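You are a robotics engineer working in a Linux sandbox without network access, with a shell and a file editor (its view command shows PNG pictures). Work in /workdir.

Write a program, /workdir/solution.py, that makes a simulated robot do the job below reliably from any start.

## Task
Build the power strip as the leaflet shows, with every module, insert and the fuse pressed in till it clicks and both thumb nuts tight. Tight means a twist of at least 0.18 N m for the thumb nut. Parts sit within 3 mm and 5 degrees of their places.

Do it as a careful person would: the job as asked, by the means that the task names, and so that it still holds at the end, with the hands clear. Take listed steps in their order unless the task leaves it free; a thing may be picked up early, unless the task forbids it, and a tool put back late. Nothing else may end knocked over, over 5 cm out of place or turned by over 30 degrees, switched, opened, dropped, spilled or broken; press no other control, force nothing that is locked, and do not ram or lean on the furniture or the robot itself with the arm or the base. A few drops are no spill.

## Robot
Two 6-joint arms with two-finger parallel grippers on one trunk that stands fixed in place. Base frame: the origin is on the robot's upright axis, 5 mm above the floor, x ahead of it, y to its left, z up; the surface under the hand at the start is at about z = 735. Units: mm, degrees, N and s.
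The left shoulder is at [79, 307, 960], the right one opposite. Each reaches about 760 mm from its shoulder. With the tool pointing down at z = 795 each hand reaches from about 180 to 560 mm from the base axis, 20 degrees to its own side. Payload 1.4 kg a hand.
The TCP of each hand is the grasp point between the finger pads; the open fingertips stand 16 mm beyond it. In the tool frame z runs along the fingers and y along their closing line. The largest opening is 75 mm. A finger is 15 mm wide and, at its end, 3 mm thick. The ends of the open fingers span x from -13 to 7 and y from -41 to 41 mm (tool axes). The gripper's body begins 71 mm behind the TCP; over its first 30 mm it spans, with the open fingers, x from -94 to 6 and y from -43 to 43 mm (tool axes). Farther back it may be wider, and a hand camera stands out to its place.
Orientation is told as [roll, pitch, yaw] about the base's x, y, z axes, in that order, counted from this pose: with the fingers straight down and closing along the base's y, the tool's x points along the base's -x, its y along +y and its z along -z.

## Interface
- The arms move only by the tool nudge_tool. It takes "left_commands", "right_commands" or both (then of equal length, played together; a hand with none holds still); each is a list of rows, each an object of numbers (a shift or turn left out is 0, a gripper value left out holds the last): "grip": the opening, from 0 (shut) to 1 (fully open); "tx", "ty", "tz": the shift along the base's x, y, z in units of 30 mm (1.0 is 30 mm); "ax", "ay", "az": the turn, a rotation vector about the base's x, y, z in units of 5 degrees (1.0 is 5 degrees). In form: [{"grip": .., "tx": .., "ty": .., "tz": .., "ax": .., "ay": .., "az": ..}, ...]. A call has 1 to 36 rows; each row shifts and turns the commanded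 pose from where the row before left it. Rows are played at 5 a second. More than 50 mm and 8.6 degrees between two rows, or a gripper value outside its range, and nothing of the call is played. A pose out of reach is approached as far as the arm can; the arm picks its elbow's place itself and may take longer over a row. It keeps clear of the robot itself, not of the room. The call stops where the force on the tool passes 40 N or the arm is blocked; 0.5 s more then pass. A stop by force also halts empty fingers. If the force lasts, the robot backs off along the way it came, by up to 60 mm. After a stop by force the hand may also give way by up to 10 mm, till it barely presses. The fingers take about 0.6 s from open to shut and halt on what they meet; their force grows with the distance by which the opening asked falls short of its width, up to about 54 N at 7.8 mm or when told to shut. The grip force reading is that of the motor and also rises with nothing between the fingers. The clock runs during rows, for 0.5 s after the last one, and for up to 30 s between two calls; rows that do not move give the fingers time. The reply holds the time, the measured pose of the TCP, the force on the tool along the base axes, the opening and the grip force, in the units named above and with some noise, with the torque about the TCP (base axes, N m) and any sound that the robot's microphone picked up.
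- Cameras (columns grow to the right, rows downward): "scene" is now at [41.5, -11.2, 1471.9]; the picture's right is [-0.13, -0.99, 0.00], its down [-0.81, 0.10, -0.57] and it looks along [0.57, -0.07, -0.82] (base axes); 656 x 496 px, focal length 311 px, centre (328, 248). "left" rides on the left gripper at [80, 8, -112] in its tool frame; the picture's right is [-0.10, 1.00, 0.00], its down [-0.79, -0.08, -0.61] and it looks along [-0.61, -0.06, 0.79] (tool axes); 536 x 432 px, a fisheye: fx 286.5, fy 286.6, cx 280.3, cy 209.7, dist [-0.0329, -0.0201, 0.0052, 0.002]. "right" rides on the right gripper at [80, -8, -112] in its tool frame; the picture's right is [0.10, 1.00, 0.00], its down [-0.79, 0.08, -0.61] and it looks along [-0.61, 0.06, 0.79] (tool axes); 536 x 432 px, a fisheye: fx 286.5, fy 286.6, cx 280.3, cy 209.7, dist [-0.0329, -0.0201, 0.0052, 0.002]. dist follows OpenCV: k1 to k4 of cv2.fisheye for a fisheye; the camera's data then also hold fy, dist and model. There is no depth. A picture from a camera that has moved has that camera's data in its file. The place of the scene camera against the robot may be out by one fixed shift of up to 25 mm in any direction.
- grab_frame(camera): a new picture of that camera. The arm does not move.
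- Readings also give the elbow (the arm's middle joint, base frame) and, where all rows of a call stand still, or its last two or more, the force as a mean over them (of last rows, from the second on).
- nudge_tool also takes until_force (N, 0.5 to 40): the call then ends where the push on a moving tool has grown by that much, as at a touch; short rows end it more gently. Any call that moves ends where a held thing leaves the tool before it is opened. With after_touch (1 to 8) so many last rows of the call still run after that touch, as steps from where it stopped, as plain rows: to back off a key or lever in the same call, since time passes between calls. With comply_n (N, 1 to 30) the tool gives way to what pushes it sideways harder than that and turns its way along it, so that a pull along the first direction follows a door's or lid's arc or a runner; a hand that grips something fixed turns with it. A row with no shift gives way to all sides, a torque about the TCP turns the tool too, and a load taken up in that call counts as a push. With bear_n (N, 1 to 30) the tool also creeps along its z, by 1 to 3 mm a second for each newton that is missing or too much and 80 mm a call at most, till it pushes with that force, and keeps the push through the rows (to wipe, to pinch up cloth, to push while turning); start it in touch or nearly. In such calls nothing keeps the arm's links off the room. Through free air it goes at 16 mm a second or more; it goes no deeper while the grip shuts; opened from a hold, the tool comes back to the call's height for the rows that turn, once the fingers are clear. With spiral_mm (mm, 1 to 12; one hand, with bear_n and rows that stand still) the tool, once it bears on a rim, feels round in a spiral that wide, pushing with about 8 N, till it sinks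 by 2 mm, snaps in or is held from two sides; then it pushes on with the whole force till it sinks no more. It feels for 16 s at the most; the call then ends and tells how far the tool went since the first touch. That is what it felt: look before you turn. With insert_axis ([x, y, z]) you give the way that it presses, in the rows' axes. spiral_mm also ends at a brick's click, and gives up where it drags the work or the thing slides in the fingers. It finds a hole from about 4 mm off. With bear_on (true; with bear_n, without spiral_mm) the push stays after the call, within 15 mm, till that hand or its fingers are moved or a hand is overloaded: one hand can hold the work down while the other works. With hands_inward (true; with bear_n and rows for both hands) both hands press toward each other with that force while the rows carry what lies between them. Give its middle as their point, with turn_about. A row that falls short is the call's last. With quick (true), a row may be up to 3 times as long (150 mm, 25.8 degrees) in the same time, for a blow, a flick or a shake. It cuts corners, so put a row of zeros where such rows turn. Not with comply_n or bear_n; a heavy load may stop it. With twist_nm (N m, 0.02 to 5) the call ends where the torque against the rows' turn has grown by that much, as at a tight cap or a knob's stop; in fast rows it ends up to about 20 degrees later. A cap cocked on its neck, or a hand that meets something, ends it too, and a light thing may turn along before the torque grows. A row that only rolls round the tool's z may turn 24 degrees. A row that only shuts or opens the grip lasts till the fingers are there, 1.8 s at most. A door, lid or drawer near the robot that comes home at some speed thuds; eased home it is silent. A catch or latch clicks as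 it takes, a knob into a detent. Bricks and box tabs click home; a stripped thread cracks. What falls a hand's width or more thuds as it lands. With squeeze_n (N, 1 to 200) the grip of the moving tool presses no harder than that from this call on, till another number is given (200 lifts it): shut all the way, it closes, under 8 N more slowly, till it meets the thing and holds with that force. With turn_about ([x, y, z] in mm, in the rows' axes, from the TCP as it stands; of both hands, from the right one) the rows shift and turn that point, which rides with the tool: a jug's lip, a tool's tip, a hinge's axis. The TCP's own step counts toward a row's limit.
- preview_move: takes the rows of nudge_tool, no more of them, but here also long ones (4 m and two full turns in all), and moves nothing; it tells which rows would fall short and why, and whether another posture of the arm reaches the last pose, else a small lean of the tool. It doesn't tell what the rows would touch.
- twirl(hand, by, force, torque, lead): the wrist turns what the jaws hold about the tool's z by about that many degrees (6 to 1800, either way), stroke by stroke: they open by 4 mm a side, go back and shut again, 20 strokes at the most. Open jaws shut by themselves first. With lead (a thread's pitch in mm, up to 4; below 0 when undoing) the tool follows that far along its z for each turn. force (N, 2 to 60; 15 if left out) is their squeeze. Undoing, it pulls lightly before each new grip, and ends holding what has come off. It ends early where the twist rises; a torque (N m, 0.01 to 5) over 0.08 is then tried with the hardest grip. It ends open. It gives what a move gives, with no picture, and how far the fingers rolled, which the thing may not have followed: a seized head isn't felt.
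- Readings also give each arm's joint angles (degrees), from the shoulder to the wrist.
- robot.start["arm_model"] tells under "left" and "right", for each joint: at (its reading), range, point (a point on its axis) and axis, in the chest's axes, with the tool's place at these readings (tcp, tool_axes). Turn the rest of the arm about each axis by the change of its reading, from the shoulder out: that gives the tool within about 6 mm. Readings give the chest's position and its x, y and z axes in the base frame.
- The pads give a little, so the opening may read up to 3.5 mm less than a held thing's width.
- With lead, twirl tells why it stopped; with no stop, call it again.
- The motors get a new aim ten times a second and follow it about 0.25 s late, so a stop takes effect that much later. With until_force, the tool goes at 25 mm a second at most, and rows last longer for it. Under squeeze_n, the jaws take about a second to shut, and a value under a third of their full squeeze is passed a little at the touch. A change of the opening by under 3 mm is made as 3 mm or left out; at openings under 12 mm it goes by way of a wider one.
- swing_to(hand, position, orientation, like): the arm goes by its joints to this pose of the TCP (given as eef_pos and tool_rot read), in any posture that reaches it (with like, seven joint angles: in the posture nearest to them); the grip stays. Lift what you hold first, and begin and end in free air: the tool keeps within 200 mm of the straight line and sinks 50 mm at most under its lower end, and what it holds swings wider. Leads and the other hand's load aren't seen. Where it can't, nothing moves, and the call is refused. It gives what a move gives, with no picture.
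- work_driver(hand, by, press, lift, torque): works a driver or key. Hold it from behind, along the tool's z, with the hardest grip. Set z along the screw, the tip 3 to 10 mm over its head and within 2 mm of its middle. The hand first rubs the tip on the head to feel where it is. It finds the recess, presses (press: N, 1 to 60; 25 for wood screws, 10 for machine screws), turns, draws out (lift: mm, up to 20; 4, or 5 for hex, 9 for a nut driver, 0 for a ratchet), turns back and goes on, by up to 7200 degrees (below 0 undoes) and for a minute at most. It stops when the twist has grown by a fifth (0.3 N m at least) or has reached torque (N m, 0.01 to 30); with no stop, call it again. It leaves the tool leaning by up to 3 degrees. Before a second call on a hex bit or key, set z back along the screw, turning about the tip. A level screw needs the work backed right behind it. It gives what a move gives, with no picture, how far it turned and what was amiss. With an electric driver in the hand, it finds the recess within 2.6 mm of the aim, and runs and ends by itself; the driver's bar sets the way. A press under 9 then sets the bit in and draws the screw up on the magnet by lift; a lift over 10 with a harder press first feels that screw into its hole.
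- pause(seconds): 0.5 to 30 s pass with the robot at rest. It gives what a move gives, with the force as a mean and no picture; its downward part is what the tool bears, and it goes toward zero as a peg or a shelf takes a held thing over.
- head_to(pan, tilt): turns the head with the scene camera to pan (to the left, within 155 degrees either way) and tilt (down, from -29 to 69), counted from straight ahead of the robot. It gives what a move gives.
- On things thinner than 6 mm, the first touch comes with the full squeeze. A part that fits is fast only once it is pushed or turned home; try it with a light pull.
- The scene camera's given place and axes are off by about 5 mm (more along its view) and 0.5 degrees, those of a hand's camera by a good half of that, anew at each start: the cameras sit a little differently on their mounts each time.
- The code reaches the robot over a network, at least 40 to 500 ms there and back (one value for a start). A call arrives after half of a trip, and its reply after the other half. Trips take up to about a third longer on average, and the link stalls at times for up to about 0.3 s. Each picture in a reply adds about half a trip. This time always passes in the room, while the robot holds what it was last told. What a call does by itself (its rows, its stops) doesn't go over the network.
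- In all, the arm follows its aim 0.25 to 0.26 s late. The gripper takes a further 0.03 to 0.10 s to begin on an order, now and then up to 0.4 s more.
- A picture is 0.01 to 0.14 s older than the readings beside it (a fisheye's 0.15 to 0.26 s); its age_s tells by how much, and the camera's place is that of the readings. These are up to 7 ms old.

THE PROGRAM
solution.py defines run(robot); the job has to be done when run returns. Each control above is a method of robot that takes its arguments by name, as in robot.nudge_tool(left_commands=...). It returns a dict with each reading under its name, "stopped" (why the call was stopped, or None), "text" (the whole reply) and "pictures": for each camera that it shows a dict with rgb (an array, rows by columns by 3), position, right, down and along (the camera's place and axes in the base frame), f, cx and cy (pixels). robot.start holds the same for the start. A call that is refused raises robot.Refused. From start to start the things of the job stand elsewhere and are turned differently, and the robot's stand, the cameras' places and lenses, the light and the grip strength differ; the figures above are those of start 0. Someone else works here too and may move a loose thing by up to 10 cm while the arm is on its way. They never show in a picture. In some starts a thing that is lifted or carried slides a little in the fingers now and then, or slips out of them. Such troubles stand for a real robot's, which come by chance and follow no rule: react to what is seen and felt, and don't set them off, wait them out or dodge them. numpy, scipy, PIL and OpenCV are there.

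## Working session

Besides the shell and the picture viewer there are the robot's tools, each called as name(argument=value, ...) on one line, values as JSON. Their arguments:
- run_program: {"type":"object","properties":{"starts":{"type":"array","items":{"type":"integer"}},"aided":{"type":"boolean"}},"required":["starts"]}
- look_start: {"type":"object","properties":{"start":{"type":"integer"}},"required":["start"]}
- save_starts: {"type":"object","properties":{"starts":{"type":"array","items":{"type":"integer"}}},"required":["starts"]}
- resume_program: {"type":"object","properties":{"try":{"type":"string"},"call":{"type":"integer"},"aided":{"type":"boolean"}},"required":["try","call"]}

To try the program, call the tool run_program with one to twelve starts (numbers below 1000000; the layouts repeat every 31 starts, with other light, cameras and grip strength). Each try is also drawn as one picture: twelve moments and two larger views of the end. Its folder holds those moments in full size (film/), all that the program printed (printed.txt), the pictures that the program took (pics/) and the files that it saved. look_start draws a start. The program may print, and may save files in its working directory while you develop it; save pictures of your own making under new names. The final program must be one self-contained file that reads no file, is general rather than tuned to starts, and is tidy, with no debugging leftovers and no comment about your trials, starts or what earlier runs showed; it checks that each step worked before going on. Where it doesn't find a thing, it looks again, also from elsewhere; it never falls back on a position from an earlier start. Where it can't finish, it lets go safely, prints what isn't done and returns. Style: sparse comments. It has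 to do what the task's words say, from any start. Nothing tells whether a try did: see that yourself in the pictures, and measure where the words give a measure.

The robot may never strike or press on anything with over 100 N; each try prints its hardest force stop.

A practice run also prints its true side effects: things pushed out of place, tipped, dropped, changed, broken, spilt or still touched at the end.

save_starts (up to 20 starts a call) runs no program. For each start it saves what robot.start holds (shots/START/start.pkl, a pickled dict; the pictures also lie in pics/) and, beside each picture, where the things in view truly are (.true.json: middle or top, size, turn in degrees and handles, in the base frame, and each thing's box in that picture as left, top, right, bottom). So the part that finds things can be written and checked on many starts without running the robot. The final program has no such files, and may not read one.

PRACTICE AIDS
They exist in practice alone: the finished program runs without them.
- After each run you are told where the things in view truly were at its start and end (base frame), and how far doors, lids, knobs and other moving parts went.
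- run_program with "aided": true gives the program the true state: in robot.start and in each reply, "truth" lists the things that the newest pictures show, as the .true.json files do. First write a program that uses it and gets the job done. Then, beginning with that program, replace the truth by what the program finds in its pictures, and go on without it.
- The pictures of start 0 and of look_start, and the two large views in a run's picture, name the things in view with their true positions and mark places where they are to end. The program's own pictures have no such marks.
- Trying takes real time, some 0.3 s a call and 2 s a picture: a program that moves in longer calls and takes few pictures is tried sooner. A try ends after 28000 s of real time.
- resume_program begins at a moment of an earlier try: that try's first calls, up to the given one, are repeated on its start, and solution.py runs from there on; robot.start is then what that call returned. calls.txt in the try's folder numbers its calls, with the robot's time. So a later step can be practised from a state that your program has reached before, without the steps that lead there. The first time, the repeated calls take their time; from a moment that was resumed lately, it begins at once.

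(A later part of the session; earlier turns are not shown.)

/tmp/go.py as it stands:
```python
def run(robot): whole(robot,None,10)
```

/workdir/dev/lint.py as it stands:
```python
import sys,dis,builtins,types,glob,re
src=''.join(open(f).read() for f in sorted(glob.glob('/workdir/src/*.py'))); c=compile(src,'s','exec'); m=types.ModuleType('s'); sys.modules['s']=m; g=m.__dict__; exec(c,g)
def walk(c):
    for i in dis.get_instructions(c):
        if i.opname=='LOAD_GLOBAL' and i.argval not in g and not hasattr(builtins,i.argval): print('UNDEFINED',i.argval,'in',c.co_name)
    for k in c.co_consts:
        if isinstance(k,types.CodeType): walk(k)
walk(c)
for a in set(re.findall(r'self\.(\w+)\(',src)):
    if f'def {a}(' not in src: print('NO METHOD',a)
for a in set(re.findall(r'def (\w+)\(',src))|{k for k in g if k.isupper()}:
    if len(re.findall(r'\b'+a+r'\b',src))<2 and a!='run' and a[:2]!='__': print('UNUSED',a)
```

```bash
cd /workdir && ls dev src && cat dev/build.sh dev/go.sh && wc -l src/*.py && cat solution.py | head -20
```

```text
dev:
__pycache__
bi.py
bu.py
build.sh
built.py
cc.py
ch.py
ch2.py
cm.py
dr.py
drop.py
e5.py
e6.py
ed.py
ekf3.py
gm.py
go.sh
harness.py
ib.py
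idm.py
idn.py
ld.py
ld2.py
lg.py
lib.py
lint.py
mont.py
mv.py
nls.py
nls2.py
obs2.pkl
obs2b.pkl
obs5.pkl
ov.py
pfit.py
pk.py
pl1.py
pl2.py
pp.py
pr.py
pv.py
px.py
rm.py
sh.py
shp.py
sol_v1.py
sum.sh
sv.py
sv1.py
tc.py
truth.py
w96.py

src:
a_geom.py
b_shapes.py
c_parts.py
d_vision.py
e_arm.py
f_belief.py
g_find.py
h_plan.py
i_rig.py
j_scout.py
k_job.py
#!/bin/bash
# build.sh            : src/*.py -> solution.py
# build.sh dev files  : src/*.py + files -> dev/built.py, solution.py imports it (so that states can be pickled)
cd /workdir
if [ $# -eq 0 ]; then cat src/*.py > solution.py; python3 -c "import solution" && wc -l solution.py; rm -rf __pycache__
else cat src/*.py $@ > dev/built.py; printf 'import sys\nsys.path.insert(0, "/workdir/dev")\nfrom built import run\n' > solution.py; (cd dev; python3 -c "import built"); fi
python3 /workdir/dev/lint.py
#!/bin/bash
# go.sh STATE|- UPTO : builds the traced job (STATE like 034_start2/c120)
cd /workdir; st=None; [ "$1" != - ] && st="'$1'"
echo "def run(robot): whole(robot,$st,$2)" > /tmp/go.py; dev/build.sh dev/harness.py /tmp/go.py
    86 src/a_geom.py
   144 src/b_shapes.py
   122 src/c_parts.py
   235 src/d_vision.py
   145 src/e_arm.py
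   246 src/f_belief.py
   185 src/g_find.py
   231 src/h_plan.py
   156 src/i_rig.py
   193 src/j_scout.py
   512 src/k_job.py
  2255 total
import sys
sys.path.insert(0, "/workdir/dev")
from built import run
```

```bash
cd /workdir && cat src/k_job.py
```

```text
# ---------------------------------------------------------------- handling

ROUGH, FINE = np.array([1.2, 1.2, 1.3, 2, 2, 2]), np.array([0.5, 0.5, 1.5, 1, 1, 0.8])
GRIPPED = np.array([0.7, 0.3, 0.7, 0.6, 1.2, 0.6])  # how far a part may be off between the fingers


class Handling(Scout):
    """Takes parts up, puts them down and regrasps them."""

    def planner(self, *without):
        return Planner(self.belief, self.arms, self.relief(*without))

    def look(self, arm, *parts):
        """Takes a picture and learns from the channel and these parts; gives the fit of each."""
        view = self.picture(arm)
        return [self.belief.anchor(view, self.channel)] + [self.belief.verify(view, part) for part in parts]

    def face_channel(self, arm, *parts):
        if not self.look(arm, *parts)[0].good:
            raise Trouble("the channel isn't where it should be")

    def rise(self, arm, height=HOVER, **options):
        self.glide(arm, raised(self.tool(arm), height), rest=4, **options)

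    def approach(self, part, arm, hold, gap):
        """Hovers over a tool pose that is given in a loose part's frame; gives that pose after a fresh look."""
        planned = self.belief.pose(part) @ hold
        self.banned.append((arm, planned))
        self.travel(arm, raised(planned, HOVER), gap=gap, rest=4)
        self.confirm(self.picture(arm), part)
        tool = self.belief.pose(part) @ hold
        if np.abs(offset(planned, tool)).max() > 12:
            self.banned.pop()
            raise Trouble(f"the {part.kind} lies otherwise than planned")
        return tool

    def take(self, part, move):
        arm, belief = move.arm, self.belief
        tool = self.approach(part, arm, move.grasp, move.width + SPARE)
        back = unit(UP - tool[2, 1] * tool[:3, 1])
        self.glide(arm, shift(20 * back) @ tool)
        self.settle(arm, tool, ROUGH, shift(0, 0, 12), 3, back)
        arm.play(gap=0, rest=4)
        if abs(arm.gap + 0.65 - move.width) > 2 + move.skew / 2:
            raise Trouble(f"the fingers missed the {part.kind}")
        tool, ideal = self.tool(arm), inv(move.grasp)
        error = offset(np.eye(4), inv(tool) @ belief.pose(part) @ move.grasp) * [1, 0, 1, 0, 1, 0]
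        belief.put(part, arm, tool @ moved(np.eye(4), error) @ ideal, GRIPPED * (1 + move.skew / 3))
        if not self.lift(part, HOVER + 15):
            raise Trouble(f"the {part.kind} is stuck in the channel")

    def lift(self, part, height):
        """Raises a held part and gives whether it has come free. If the channel comes up with it, it is left there."""
        arm, tool = part.carrier, self.tool(part.carrier)
        if (np.abs(inv(self.belief.pose(self.channel)) @ self.belief.pose(part))[:2, 3] < [190, 10]).all():
            self.rise(arm, 25)
            if arm.force[2] < -5.5 or arm.force[2] < -3 and not self.look(arm)[0].good:
                self.glide(arm, tool)
                self.let_go(part, 7, self.channel)
                return False
        self.glide(arm, raised(tool, height), rest=4)
        return True

    def carry(self, part, pose, tolerances, back=UP):
        arm, tool = part.carrier, pose @ inv(part.local)
        self.glide(arm, shift(20 * back) @ tool)
        self.settle(arm, tool, tolerances, part.local, 2, back)

    def let_go(self, part, spare, onto=None):
        arm = part.carrier
        arm.relax()
        self.belief.put(part, onto, self.belief.pose(part), [1, 1, 1.5, 1.5, 1.5, 2])
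        arm.play(gap=arm.gap + spare, rest=3)
        self.rise(arm)

    def put_down(self, part, pose):
        arm = part.carrier
        self.travel(arm, raised(pose, HOVER) @ inv(part.local), rest=4)
        self.look(arm, part)
        self.carry(part, raised(pose, 5), ROUGH * [3, 3, 2, 1, 1, 1])
        if self.belief.pose(part)[2, 3] > pose[2, 3] + 11:
            self.ground[norm(GRID[..., :2] - pose[:2, 3], axis=-1) < 25] = Relief.CLUTTER
            raise Trouble(f"something is in the way of the {part.kind}")
        self.glide(arm, raised(pose, -2) @ inv(part.local), 2)
        self.let_go(part, SPARE)
        self.belief.put(part, None, shift(*self.belief.pose(part)[:2, 3] - pose[:2, 3], 0) @ pose, LYING)
        self.confirm(self.picture(arm), part)

    def fetch(self, kind, goals, force):
        """Gets a part of this kind into a hand, held so that it can go to a goal; gives the part and that goal."""
        for _ in range(8):
            while len(self.known(kind)) < KIT[kind]:
                self.seek(kind, [])
            loose = [part for part in self.known(kind) if not part.carrier]
            for part in loose:
                self.inspect(part)
            plans = [(self.planner(part).first_move(part, goals, force, self.banned), part) for part in loose]
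            move, part = min(plans, key=lambda plan: plan[0].cost)
            doubtful = self.clutter(self.belief.pose(part)[:3, 3], extent(kind).max() / 2 + 28)
            if move.cost < np.inf:
                self.take(part, move)
                if move.final:
                    return part, move.target
                self.put_down(part, move.target)
            elif doubtful.any():    # that may well be the part itself or its shadow
                self.ground[doubtful] = Relief.VOID
            else:
                self.draw_near(part)
        raise Trouble(f"the {kind} can't be turned the right way")

    def easiest(self, planner, tools, width, force, extra):
        """The cost, arm and tool pose of the best of some tool poses."""
        costs = np.array([planner.effort(arm, tools, width, force) for arm in self.arms]) + extra
        for arm, tool in self.banned:
            costs[self.arms.index(arm)] += 2 * alike(tools, tool)
        return costs.min(), self.arms[costs.min(1).argmin()], tools[costs.min(0).argmin()]

    def fingertips(self, planner, point, force):
        """The best way to set shut fingertips on a point."""
        leans = [turn(1, tilt) @ DOWN @ turn(2, roll) for tilt in range(0, 76, 8) for roll in (0, 90, 180, 270)]
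        tools = (shift(point) @ YAWS[:, None] @ leans).reshape(-1, 4, 4)
        lowest = np.clip(-40 * tools[:, 2, :2], [-6, -2.5], [7, 2.5])
        tools = tools @ shift(-np.c_[lowest, np.full(len(tools), 16)])
        return self.easiest(planner, tools, -SPARE, force, 4 * (1 + tools[:, 2, 2]))

    def draw_channel(self):
        """Pulls the channel nearer by a stud if its bays lie at the edge of reach; gives whether it has."""
        belief, channel = self.belief, self.channel
        riders = [part for part in belief.parts if part.carrier is channel]
        stud, pull = self.planner(channel, *riders).best_pull(belief.pose(channel))
        holds = (shift(stud, 0, 34) @ YAWS[:, None] @ turn(1, range(-64, 65, 8)) @ DOWN @ shift(0, 0, -9)).reshape(-1, 4, 4)
        cost, arm, tool = self.easiest(self.planner(), belief.pose(channel) @ holds, 16, 0, 0)
        if not pull or cost == np.inf:
            return False
        hold = inv(belief.pose(channel)) @ tool
        self.banned.append((arm, tool))
        self.travel(arm, raised(tool, HOVER), gap=32, rest=4)
        self.face_channel(arm)
        start = belief.pose(channel)
        self.glide(arm, raised(start @ hold, 20))
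        self.settle(arm, start @ hold, 2 * ROUGH, shift(0, 0, 12), 2)
        arm.play(gap=0, rest=4)
        if not 3 < arm.gap < 8:
            raise Trouble("the fingers missed the stud")
        tool, way = self.tool(arm), unit((swung(start, stud, pull) - start)[:3, 3])
        for lead in range(10, pull + 50, 10):
            self.bear(arm, [shift(lead * way) @ tool], 12 * UP, way)
            come = (self.tool(arm) - tool)[:3, 3] @ way
            if come > pull - 5:
                break
        belief.put(channel, None, swung(start, stud, come), 2 * LYING)
        arm.relax()
        arm.play(gap=32, rest=3)
        self.rise(arm)
        self.face_channel(arm)
        return True

    def draw_near(self, part):
        """Slides a part that can't be grasped into easier reach, with shut fingertips over its far edge or on its top."""
        belief, relief = self.belief, self.relief(part)
        middle, steps = middle_of(part.kind, belief.scale, belief.pose(part)), np.arange(0, 81, 10)[:, None]

        def worth(way):
            cells, end = relief.cell(middle + steps[2:] * way * 1.3), middle + steps[-1] * way
            brink = Relief.VOID <= relief.maps[cells][-1, 0] - belief.table < 0
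            return min(relief.room[cells].min(), 40) - np.hypot(end[0] - 400, abs(end[1]) - 220) / 2 - 50 * brink

        way = max(YAWS[:, :3, 0], key=worth)
        corners = apply(belief.pose(part), belief.body(part).corners()) - middle
        top, rear, planner = middle + corners[:, 2].max() * UP, (corners @ way).min() * way, self.planner(part)
        hooking = self.fingertips(planner, top + rear - 8 * way - 7 * UP, 0)
        dragging = self.fingertips(planner, top + 0.6 * rear * (part.kind not in MODULES) + 4 * UP, 0)    # small parts roll
        (cost, arm, tool), force = (hooking, 0) if hooking[0] < dragging[0] + 5 else (dragging, 4)
        if cost == np.inf:
            raise Trouble(f"no hand can reach the {part.kind}")
        tool = self.approach(part, arm, inv(belief.pose(part)) @ tool, PEEP)
        self.glide(arm, raised(tool, 16), gap=0)
        self.settle(arm, tool, 2 * ROUGH, shift(0, 0, 16), 2)
        self.lose(part)
        self.traces[part.kind] += 60 * way
        for tools in ([tool], shift(steps * way) @ tool):
            self.bear(arm, tools, 16 * UP, -force * UP)
        arm.relax()
        self.rise(arm)

    def recover(self):
        """Gets the hands empty and clear after a trouble."""
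        for arm in set(self.arms) - self.parked:
            part = self.load(arm)
            if part and arm.gap < 4:
                self.lose(part)
            arm.relax()
            arm.play(gap=0 if self.load(arm) or arm.gap < 4 else arm.gap + 6, rest=3, squeeze_n=200)
            if self.load(arm):
                self.lift(part, HOVER)
            else:
                self.rise(arm)
        if self.channel in self.belief.parts:
            self.check_channel()
        for part in filter(None, map(self.load, self.arms)):
            planner, arm = self.planner(part), part.carrier
            rest = resting(part.kind, self.belief.scale, self.belief.pose(part), 0)
            stages, costs = planner.stages(part.kind, [shift(*-rest[:2, 3], 0) @ rest])
            costs = np.minimum(costs, 20) + np.minimum(planner.effort(arm, stages @ inv(part.local), arm.gap), 30)
            self.put_down(part, stages[costs.argmin()])


# ---------------------------------------------------------------- the job

SEATED = np.array([0.5, 0.4, 1.2, 0.4, 0.4, 0.4])   # how far a part may be off in its seat
WIGGLE = np.array([(0, 0, 0), (1, 0, 1), (-1, 0, -1), (0, 1, 0), (0, -1, 0), (0, 0, 0)])     # along x and y, about z
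NUT_TWIST = 0.3     # N m, well over what counts as tight, as the reading is rough


@dataclass(eq=False)
class Seat:
    """A part's place on the channel. The other heights count from there."""
    kind: str
    x: float
    z: float
    rim: float          # where the part first meets a rim
    inside: float       # where it has surely entered
    drops: tuple        # where the fingers may leave it
    push: float         # the force with which it is put in
    slant: float = 0.0  # it comes in at this slant along the channel, to keep off its neighbour
    part: Part = None
    done: bool = False
    twists: tuple = ()  # what the twist read while a nut ran freely
    turns: float = 0.0
    snug: bool = False


def leaflet_steps():
    return ([Seat(kind, (bay - 2.5) * BAY, FLOOR, WALL_TOP - FLOOR, 6, (0,), 10, 0.27 * (bay > 0))
             for bay, kind in enumerate(MODULES)]
            + [Seat("end block", side * STUD_X, FLOOR, STUD_TOP - FLOOR, 7, (0, 24), 3) for side in (-1, 1)]
            + [Seat("fuse", -2.5 * BAY, FLOOR + 16, 20, 15, (9,), 5)]
            + [Seat(kind, 2.5 * BAY + side * POCKET_X, FLOOR + 20, 16, 11, (6,), 5)
               for kind, side in (("blue insert", -1), ("yellow insert", 1))]
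            + [Seat("cover", 0, 20.5, 22.6, 8, (0,), 5)]
            + [Seat("nut", side * STUD_X, 41.2, 14.4, 10.5, (6,), 4) for side in (-1, 1)])


class Assembly(Handling):
    """Carries out the leaflet's steps."""

    def __init__(self, robot):
        super().__init__(robot)
        self.seats = leaflet_steps()

    def build(self):
        self.survey()
        for seat in self.seats:
            self.persist(self.install, seat)
        self.persist(self.tighten, self.seats[-2])   # drawing down the second nut can ease the first

    def withdraw(self):
        """Ends with both hands empty and out of the way."""
        for attempt in range(3):
            with contextlib.suppress(Trouble):
                if attempt or not all(seat.done for seat in self.seats):
                    self.recover()
                for arm in self.arms:
                    self.park(arm)
                return

    def persist(self, step, seat, attempts=12):
        self.banned, seat.done = [], False
        self.listen()
        for arm in self.arms:
            arm.berth = BERTH
        for left in reversed(range(attempts)):
            try:
                if left < attempts - 1:
                    self.recover()
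                step(seat)
                seat.done = True
                return
            except Trouble as trouble:
                print(f"{seat.kind}: {trouble}")
                if not left:
                    raise

    def install(self, seat):
        if not self.occupant(seat):
            if seat.kind in MODULES and self.draw_channel():
                self.draw_channel()
            self.insert(seat)
        seat.part = self.occupant(seat)
        if not seat.turns:
            self.admit(seat)
        if seat.kind == "nut":
            self.tighten(seat)
        elif (seat.kind in MODULES or self.hosts(seat)) and not self.clicked():
            self.poke(seat)

    def occupant(self, seat):
        """The part that has been left on the channel for a seat, if any."""
        taken = [other.part for other in self.seats if other is not seat]
        return next((part for part in self.known(seat.kind) if part.carrier is self.channel and part not in taken), None)

    def hosts(self, seat):
        """The seats of the module that a fuse or an insert goes into: one or none."""
        return [other for other in self.seats[:6] if other.z < seat.z and abs(other.x - seat.x) < BAY / 3]

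    def home(self, seat, like=None):
        """The pose of a part that is home in its seat, turned the way that is most like another pose."""
        base, place = self.channel, np.array([seat.x, 0, seat.z])
        for host in self.hosts(seat):
            base, place = host.part, place - [host.x, 0, host.z]
        poses = self.belief.pose(base) @ shift(place * self.belief.scale) @ twins(seat.kind)
        return poses[0 if like is None else (poses[:, :3, 0] @ like[:3, 0]).argmax()]

    def height(self, part, goal):
        return self.belief.pose(part)[2, 3] - goal[2, 3]

    def sideways(self, seat):
        return self.belief.pose(self.channel)[:3, 0] * seat.slant

    def over(self, seat, goal, height):
        """The pose of a part that is so high on its way in."""
        return shift(self.sideways(seat) * max(height - seat.rim, 0)) @ raised(goal, height)

    def lower(self, seat, part, goal, depth):
        """Goes down, from the rim on in short steps, till the held part is stopped or is less than so high."""
        heights = np.arange(seat.rim * self.belief.scale + 17, depth - 11, -4)
        aims = self.run_up(part.carrier, [self.over(seat, goal, height) @ inv(part.local) for height in heights])
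        for leg, height in zip(np.split(aims, range(10, len(aims), 2)), heights[6::2]):
            part.carrier.play(leg)
            if not depth < self.height(part, goal) < height + 4:
                break

    def press(self, part, goal, force, wiggle=WIGGLE[:1]):
        tools = raised(goal, self.height(part, goal)) @ turn(2, 3 * wiggle[:, 2]) @ inv(part.local)
        self.bear(part.carrier, tools, part.local[:3, 3], force * (0.45 * wiggle[:, :2] @ goal[:3, :2].T - UP))

    def press_home(self, part, goal, forces):
        """Presses harder and harder till there is a click; gives whether there was one."""
        with contextlib.suppress(Trouble):
            for force in forces:
                if self.clicked() or norm(part.carrier.force) > forces[-1]:
                    break
                self.press(part, goal, force)
            part.carrier.relax()
        return self.clicked()

    def aim_at(self, seat, arm, *parts):
        """Looks at a seat from where the hand is, and at these parts."""
        self.face_channel(arm, *(host.part for host in self.hosts(seat)), *parts)

    def insert(self, seat):
        """Fetches a part and leaves it in its seat; a module is pressed home while it is held."""
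        scale, module = self.belief.scale, seat in self.seats[:6]
        goals = [(raised(self.home(seat), drop * scale), 8 * rank) for rank, drop in enumerate(seat.drops)]
        part, target = self.fetch(seat.kind, goals, MOST_FORCE if module else seat.push)
        arm, rim, drop = part.carrier, seat.rim * scale, target[2, 3] - self.home(seat)[2, 3]
        self.travel(arm, self.over(seat, self.home(seat, target), rim + 50) @ inv(part.local), rest=4)
        self.aim_at(seat, arm, part)
        self.listen()
        for effort in range(4):
            self.carry(part, self.over(seat, self.home(seat, target), rim + 22), FINE, UP + self.sideways(seat))
            self.aim_at(seat, arm, part)
            goal = self.home(seat, target)
            if self.enter(seat, part, goal, max(seat.inside * scale, drop + 3), effort):
                if module:
                    self.press_home(part, goal, np.arange(13, MOST_FORCE + 1, 3))
                elif self.height(part, goal) > drop + 4:
                    self.press(part, goal, 3)
                if not module or self.clicked() or self.height(part, goal) < 2.5 + 2 * effort:
                    return self.let_go(part, 7, self.channel)
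                if not self.lift(part, rim + 15):
                    return
        raise Trouble(f"the {seat.kind} doesn't find its way in")

    def enter(self, seat, part, goal, inside, effort):
        """Pecks round the goal, with more effort wider and harder, till the held part sinks to the height that counts as inside.

        The spots spread most along the line of sight, as that is where the camera errs."""
        arm, belief = part.carrier, self.belief
        sight = turn(2, bearing((goal - self.tool(arm) @ belief.mounts[arm])[:3, 3]))[:3, :3] * [1.6, 0.75, 0]
        wiggle = WIGGLE if seat.kind in ("end block", "cover", "nut") else WIGGLE[:1]
        for peck in range(6 + 3 * effort):
            spot = shift(sight @ turn(2, 137.5 * peck + 90 * effort)[:3, 0] * (0.4 + 0.1 * effort) * np.sqrt(peck)) @ goal
            self.lower(seat, part, spot, inside)
            height, before = self.height(part, goal), np.inf
            self.correct(arm, shift(offset(belief.pose(part), self.over(seat, spot, height))[:3]) @ self.tool(arm))
            while inside < height < before - 2.5 and not self.clicked():
                self.press(part, spot, seat.push * (1 + effort / 5), wiggle)
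                height, before = self.height(part, goal), height
            if height <= inside and norm((belief.pose(part) - goal)[:2, 3]) < 6 or self.clicked():
                return True
            arm.relax()
            self.glide(arm, self.over(seat, goal, max(height, seat.rim) + 10) @ inv(part.local))
        return False

    def gauge(self, seat, view):
        """How high a part stands over its seat, as far as a view shows it there."""
        belief, part = self.belief, seat.part
        belief.anchor(view, self.channel)
        goal, others = self.home(seat, belief.pose(part)), belief.bodies(part)
        heights = np.arange(0, seat.inside + 9, 2.5)
        fits = [refine(view, belief.body(part).at(raised(goal, height)), stiffness(SEATED), others, (3, 2)) for height in heights]
        belief.put(part, self.channel, raised(goal, heights[np.argmax([fit.merit for fit in fits])]), SEATED)
        return self.height(part, goal) if belief.measure(view, part, 0.55).good else np.inf

    def admit(self, seat):
        """Makes sure that a part has clicked or is seen far enough in its seat; if not, it counts as loose again."""
        belief, part, proud = self.belief, seat.part, 3 if seat.kind in ("end block", "cover") else seat.inside + 1
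        height, tried = 0 if self.clicked() else np.inf, []
        for arm in set(self.arms) - self.parked if height else ():
            height, tried = self.gauge(seat, self.picture(arm)), [self.tool(arm)]
        while height > proud and len(tried) < 3:
            top = apply(self.home(seat), [extent(seat.kind) * [0.4, 0, 1]])
            height = self.gauge(seat, self.peer(top, 200, tried, directions=YAWS[:, :3, :3] @ unit([1, 0, -1.3])))
        if height > proud:
            self.unseat(seat)
            raise Trouble(f"the {seat.kind} doesn't sit in its place")
        belief.put(part, self.channel, raised(self.home(seat, belief.pose(part)), height * (height > 3)), SEATED)

    def unseat(self, seat):
        self.belief.put(seat.part, None, self.belief.pose(seat.part), [2, 2, 3, 3, 3, 3])
        seat.part = None

    def poke(self, seat):
        """Presses a part home with shut fingertips. A module that doesn't click even so has to come out again."""
        top = apply(self.home(seat), extent(seat.kind)[2] * self.belief.scale * UP)
        cost, arm, tool = self.fingertips(self.planner(seat.part), top, MOST_FORCE)
        if cost == np.inf:
            raise Trouble(f"no hand can press the {seat.kind}")
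        self.banned.append((arm, tool))
        tips = Part(seat.kind, inv(tool) @ self.home(seat), arm)
        self.travel(arm, raised(tool, HOVER), gap=PEEP, rest=4)
        self.aim_at(seat, arm)
        arm.play(gap=0, rest=2)
        self.lower(seat, tips, self.home(seat), -5)
        if not self.press_home(tips, self.home(seat), np.arange(7, MOST_FORCE + 4, 3)):
            if seat.kind in MODULES:
                self.unseat(seat)
            raise Trouble(f"the {seat.kind} doesn't click")
        self.admit(seat)
        self.rise(arm)

    def stroke(self, seat):
        """The arm and the tool poses, from a nut's seat, of the best clockwise stroke that a hand can give it."""
        planner, width = self.planner(seat.part), extent("nut")[0] * self.belief.scale
        best = 0, None, ()
        for arm, tilt in itertools.product(self.arms, range(-56, 37, 8)):
            arc = shift(11 * UP) @ turn(2, np.arange(540, 0, -7.5)) @ turn(1, tilt) @ DOWN @ shift(0, 0, BITE - 16)
            worth = 1 / (3 + planner.effort(arm, self.home(seat) @ arc, width - 6))
            runs, count = ndimage.label(worth > 0.55 * worth.max())
            for run in range(1, count + 1):
                best = max(best, (worth[runs == run].sum(), arm, arc[runs == run]), key=lambda way: way[0])
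        if len(best[2]) < 4:
            raise Trouble("no hand can turn the nut")
        return best[1:]

    def tighten(self, seat):
        """Runs a nut down with a grip so light that it slips at the end, then twists it tight with a hard one."""
        belief, (arm, arc) = self.belief, self.stroke(seat)
        opening, turns = extent("nut")[0] * belief.scale + 11, (len(arc) - 1) * 7.5 / 360
        self.travel(arm, raised(self.home(seat) @ arc[0], HOVER), gap=opening, rest=4)
        self.aim_at(seat, arm)
        self.glide(arm, raised(self.home(seat) @ arc[0], 20))
        for count in range(int(12 / turns)):
            tools = self.home(seat) @ arc
            self.settle(arm, tools[0], ROUGH * 1.5, shift(0, 0, 12), 2)
            path = np.array([belief.joints(arm, tool) for tool in tools])
            tight = self.wring(seat, arm, path) if seat.snug or seat.turns > 9 else self.spin(seat, arm, path)
            seat.turns += turns
            arm.relax()
            arm.play(gap=opening, rest=1, squeeze_n=200)
            belief.put(seat.part, self.channel, raised(self.home(seat), max(0, 6 - seat.turns)), SEATED)
            if tight:
                return self.rise(arm)
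            arm.follow(path[norm(path - arm.q, axis=1).argmin()::-1], rest=1)
            if count % 3 == 2:
                self.aim_at(seat, arm)
        seat.turns, seat.twists, seat.snug = 0, (), False
        raise Trouble("the nut doesn't get tight")

    def spin(self, seat, arm, path):
        """Gives a nut a whole stroke with a light grip, and notes if it resists or slips. It isn't tight after that."""
        arm.play(gap=0, rest=1, squeeze_n=22)
        seat.snug = bool(seat.twists)
        with contextlib.suppress(Trouble):
            arm.follow(path + strain(arm.side, path, 12 * UP, -3 * UP) * (seat.turns < 1.2))
            seat.snug = len(seat.twists) > 2 and arm.twist > np.median(seat.twists) + 0.1
            seat.twists += (arm.twist,) * (len(seat.twists) < 7)
        return False

    def wring(self, seat, arm, path):
        """Turns a nut on in small steps with a hard grip; gives whether it has got tight."""
        arm.play(gap=0, rest=3)
        twists, lead = [np.median(seat.twists or 0.08)], drag(arm.side, path[0]) * np.sign(path[1] - path[0])
        for aim in np.linspace(path[:-1], path[1:], 3, axis=1)[:, 1:].reshape(-1, 6):
            arm.play([aim + lead], rest=1)
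            twists.append(arm.twist)
            seat.snug = np.mean(twists[-2:]) > twists[0] + NUT_TWIST
            if seat.snug:
                break
        return seat.snug


def run(robot):
    job = Assembly(robot)
    try:
        job.build()
    except Exception as trouble:    # whatever it is, the hands still have to let go
        print(f"Giving up: {trouble}")
    job.withdraw()
    undone = [seat.kind for seat in job.seats if not seat.done]
    print("Not done: " + ", ".join(undone) if undone else "The power strip is built.")
```

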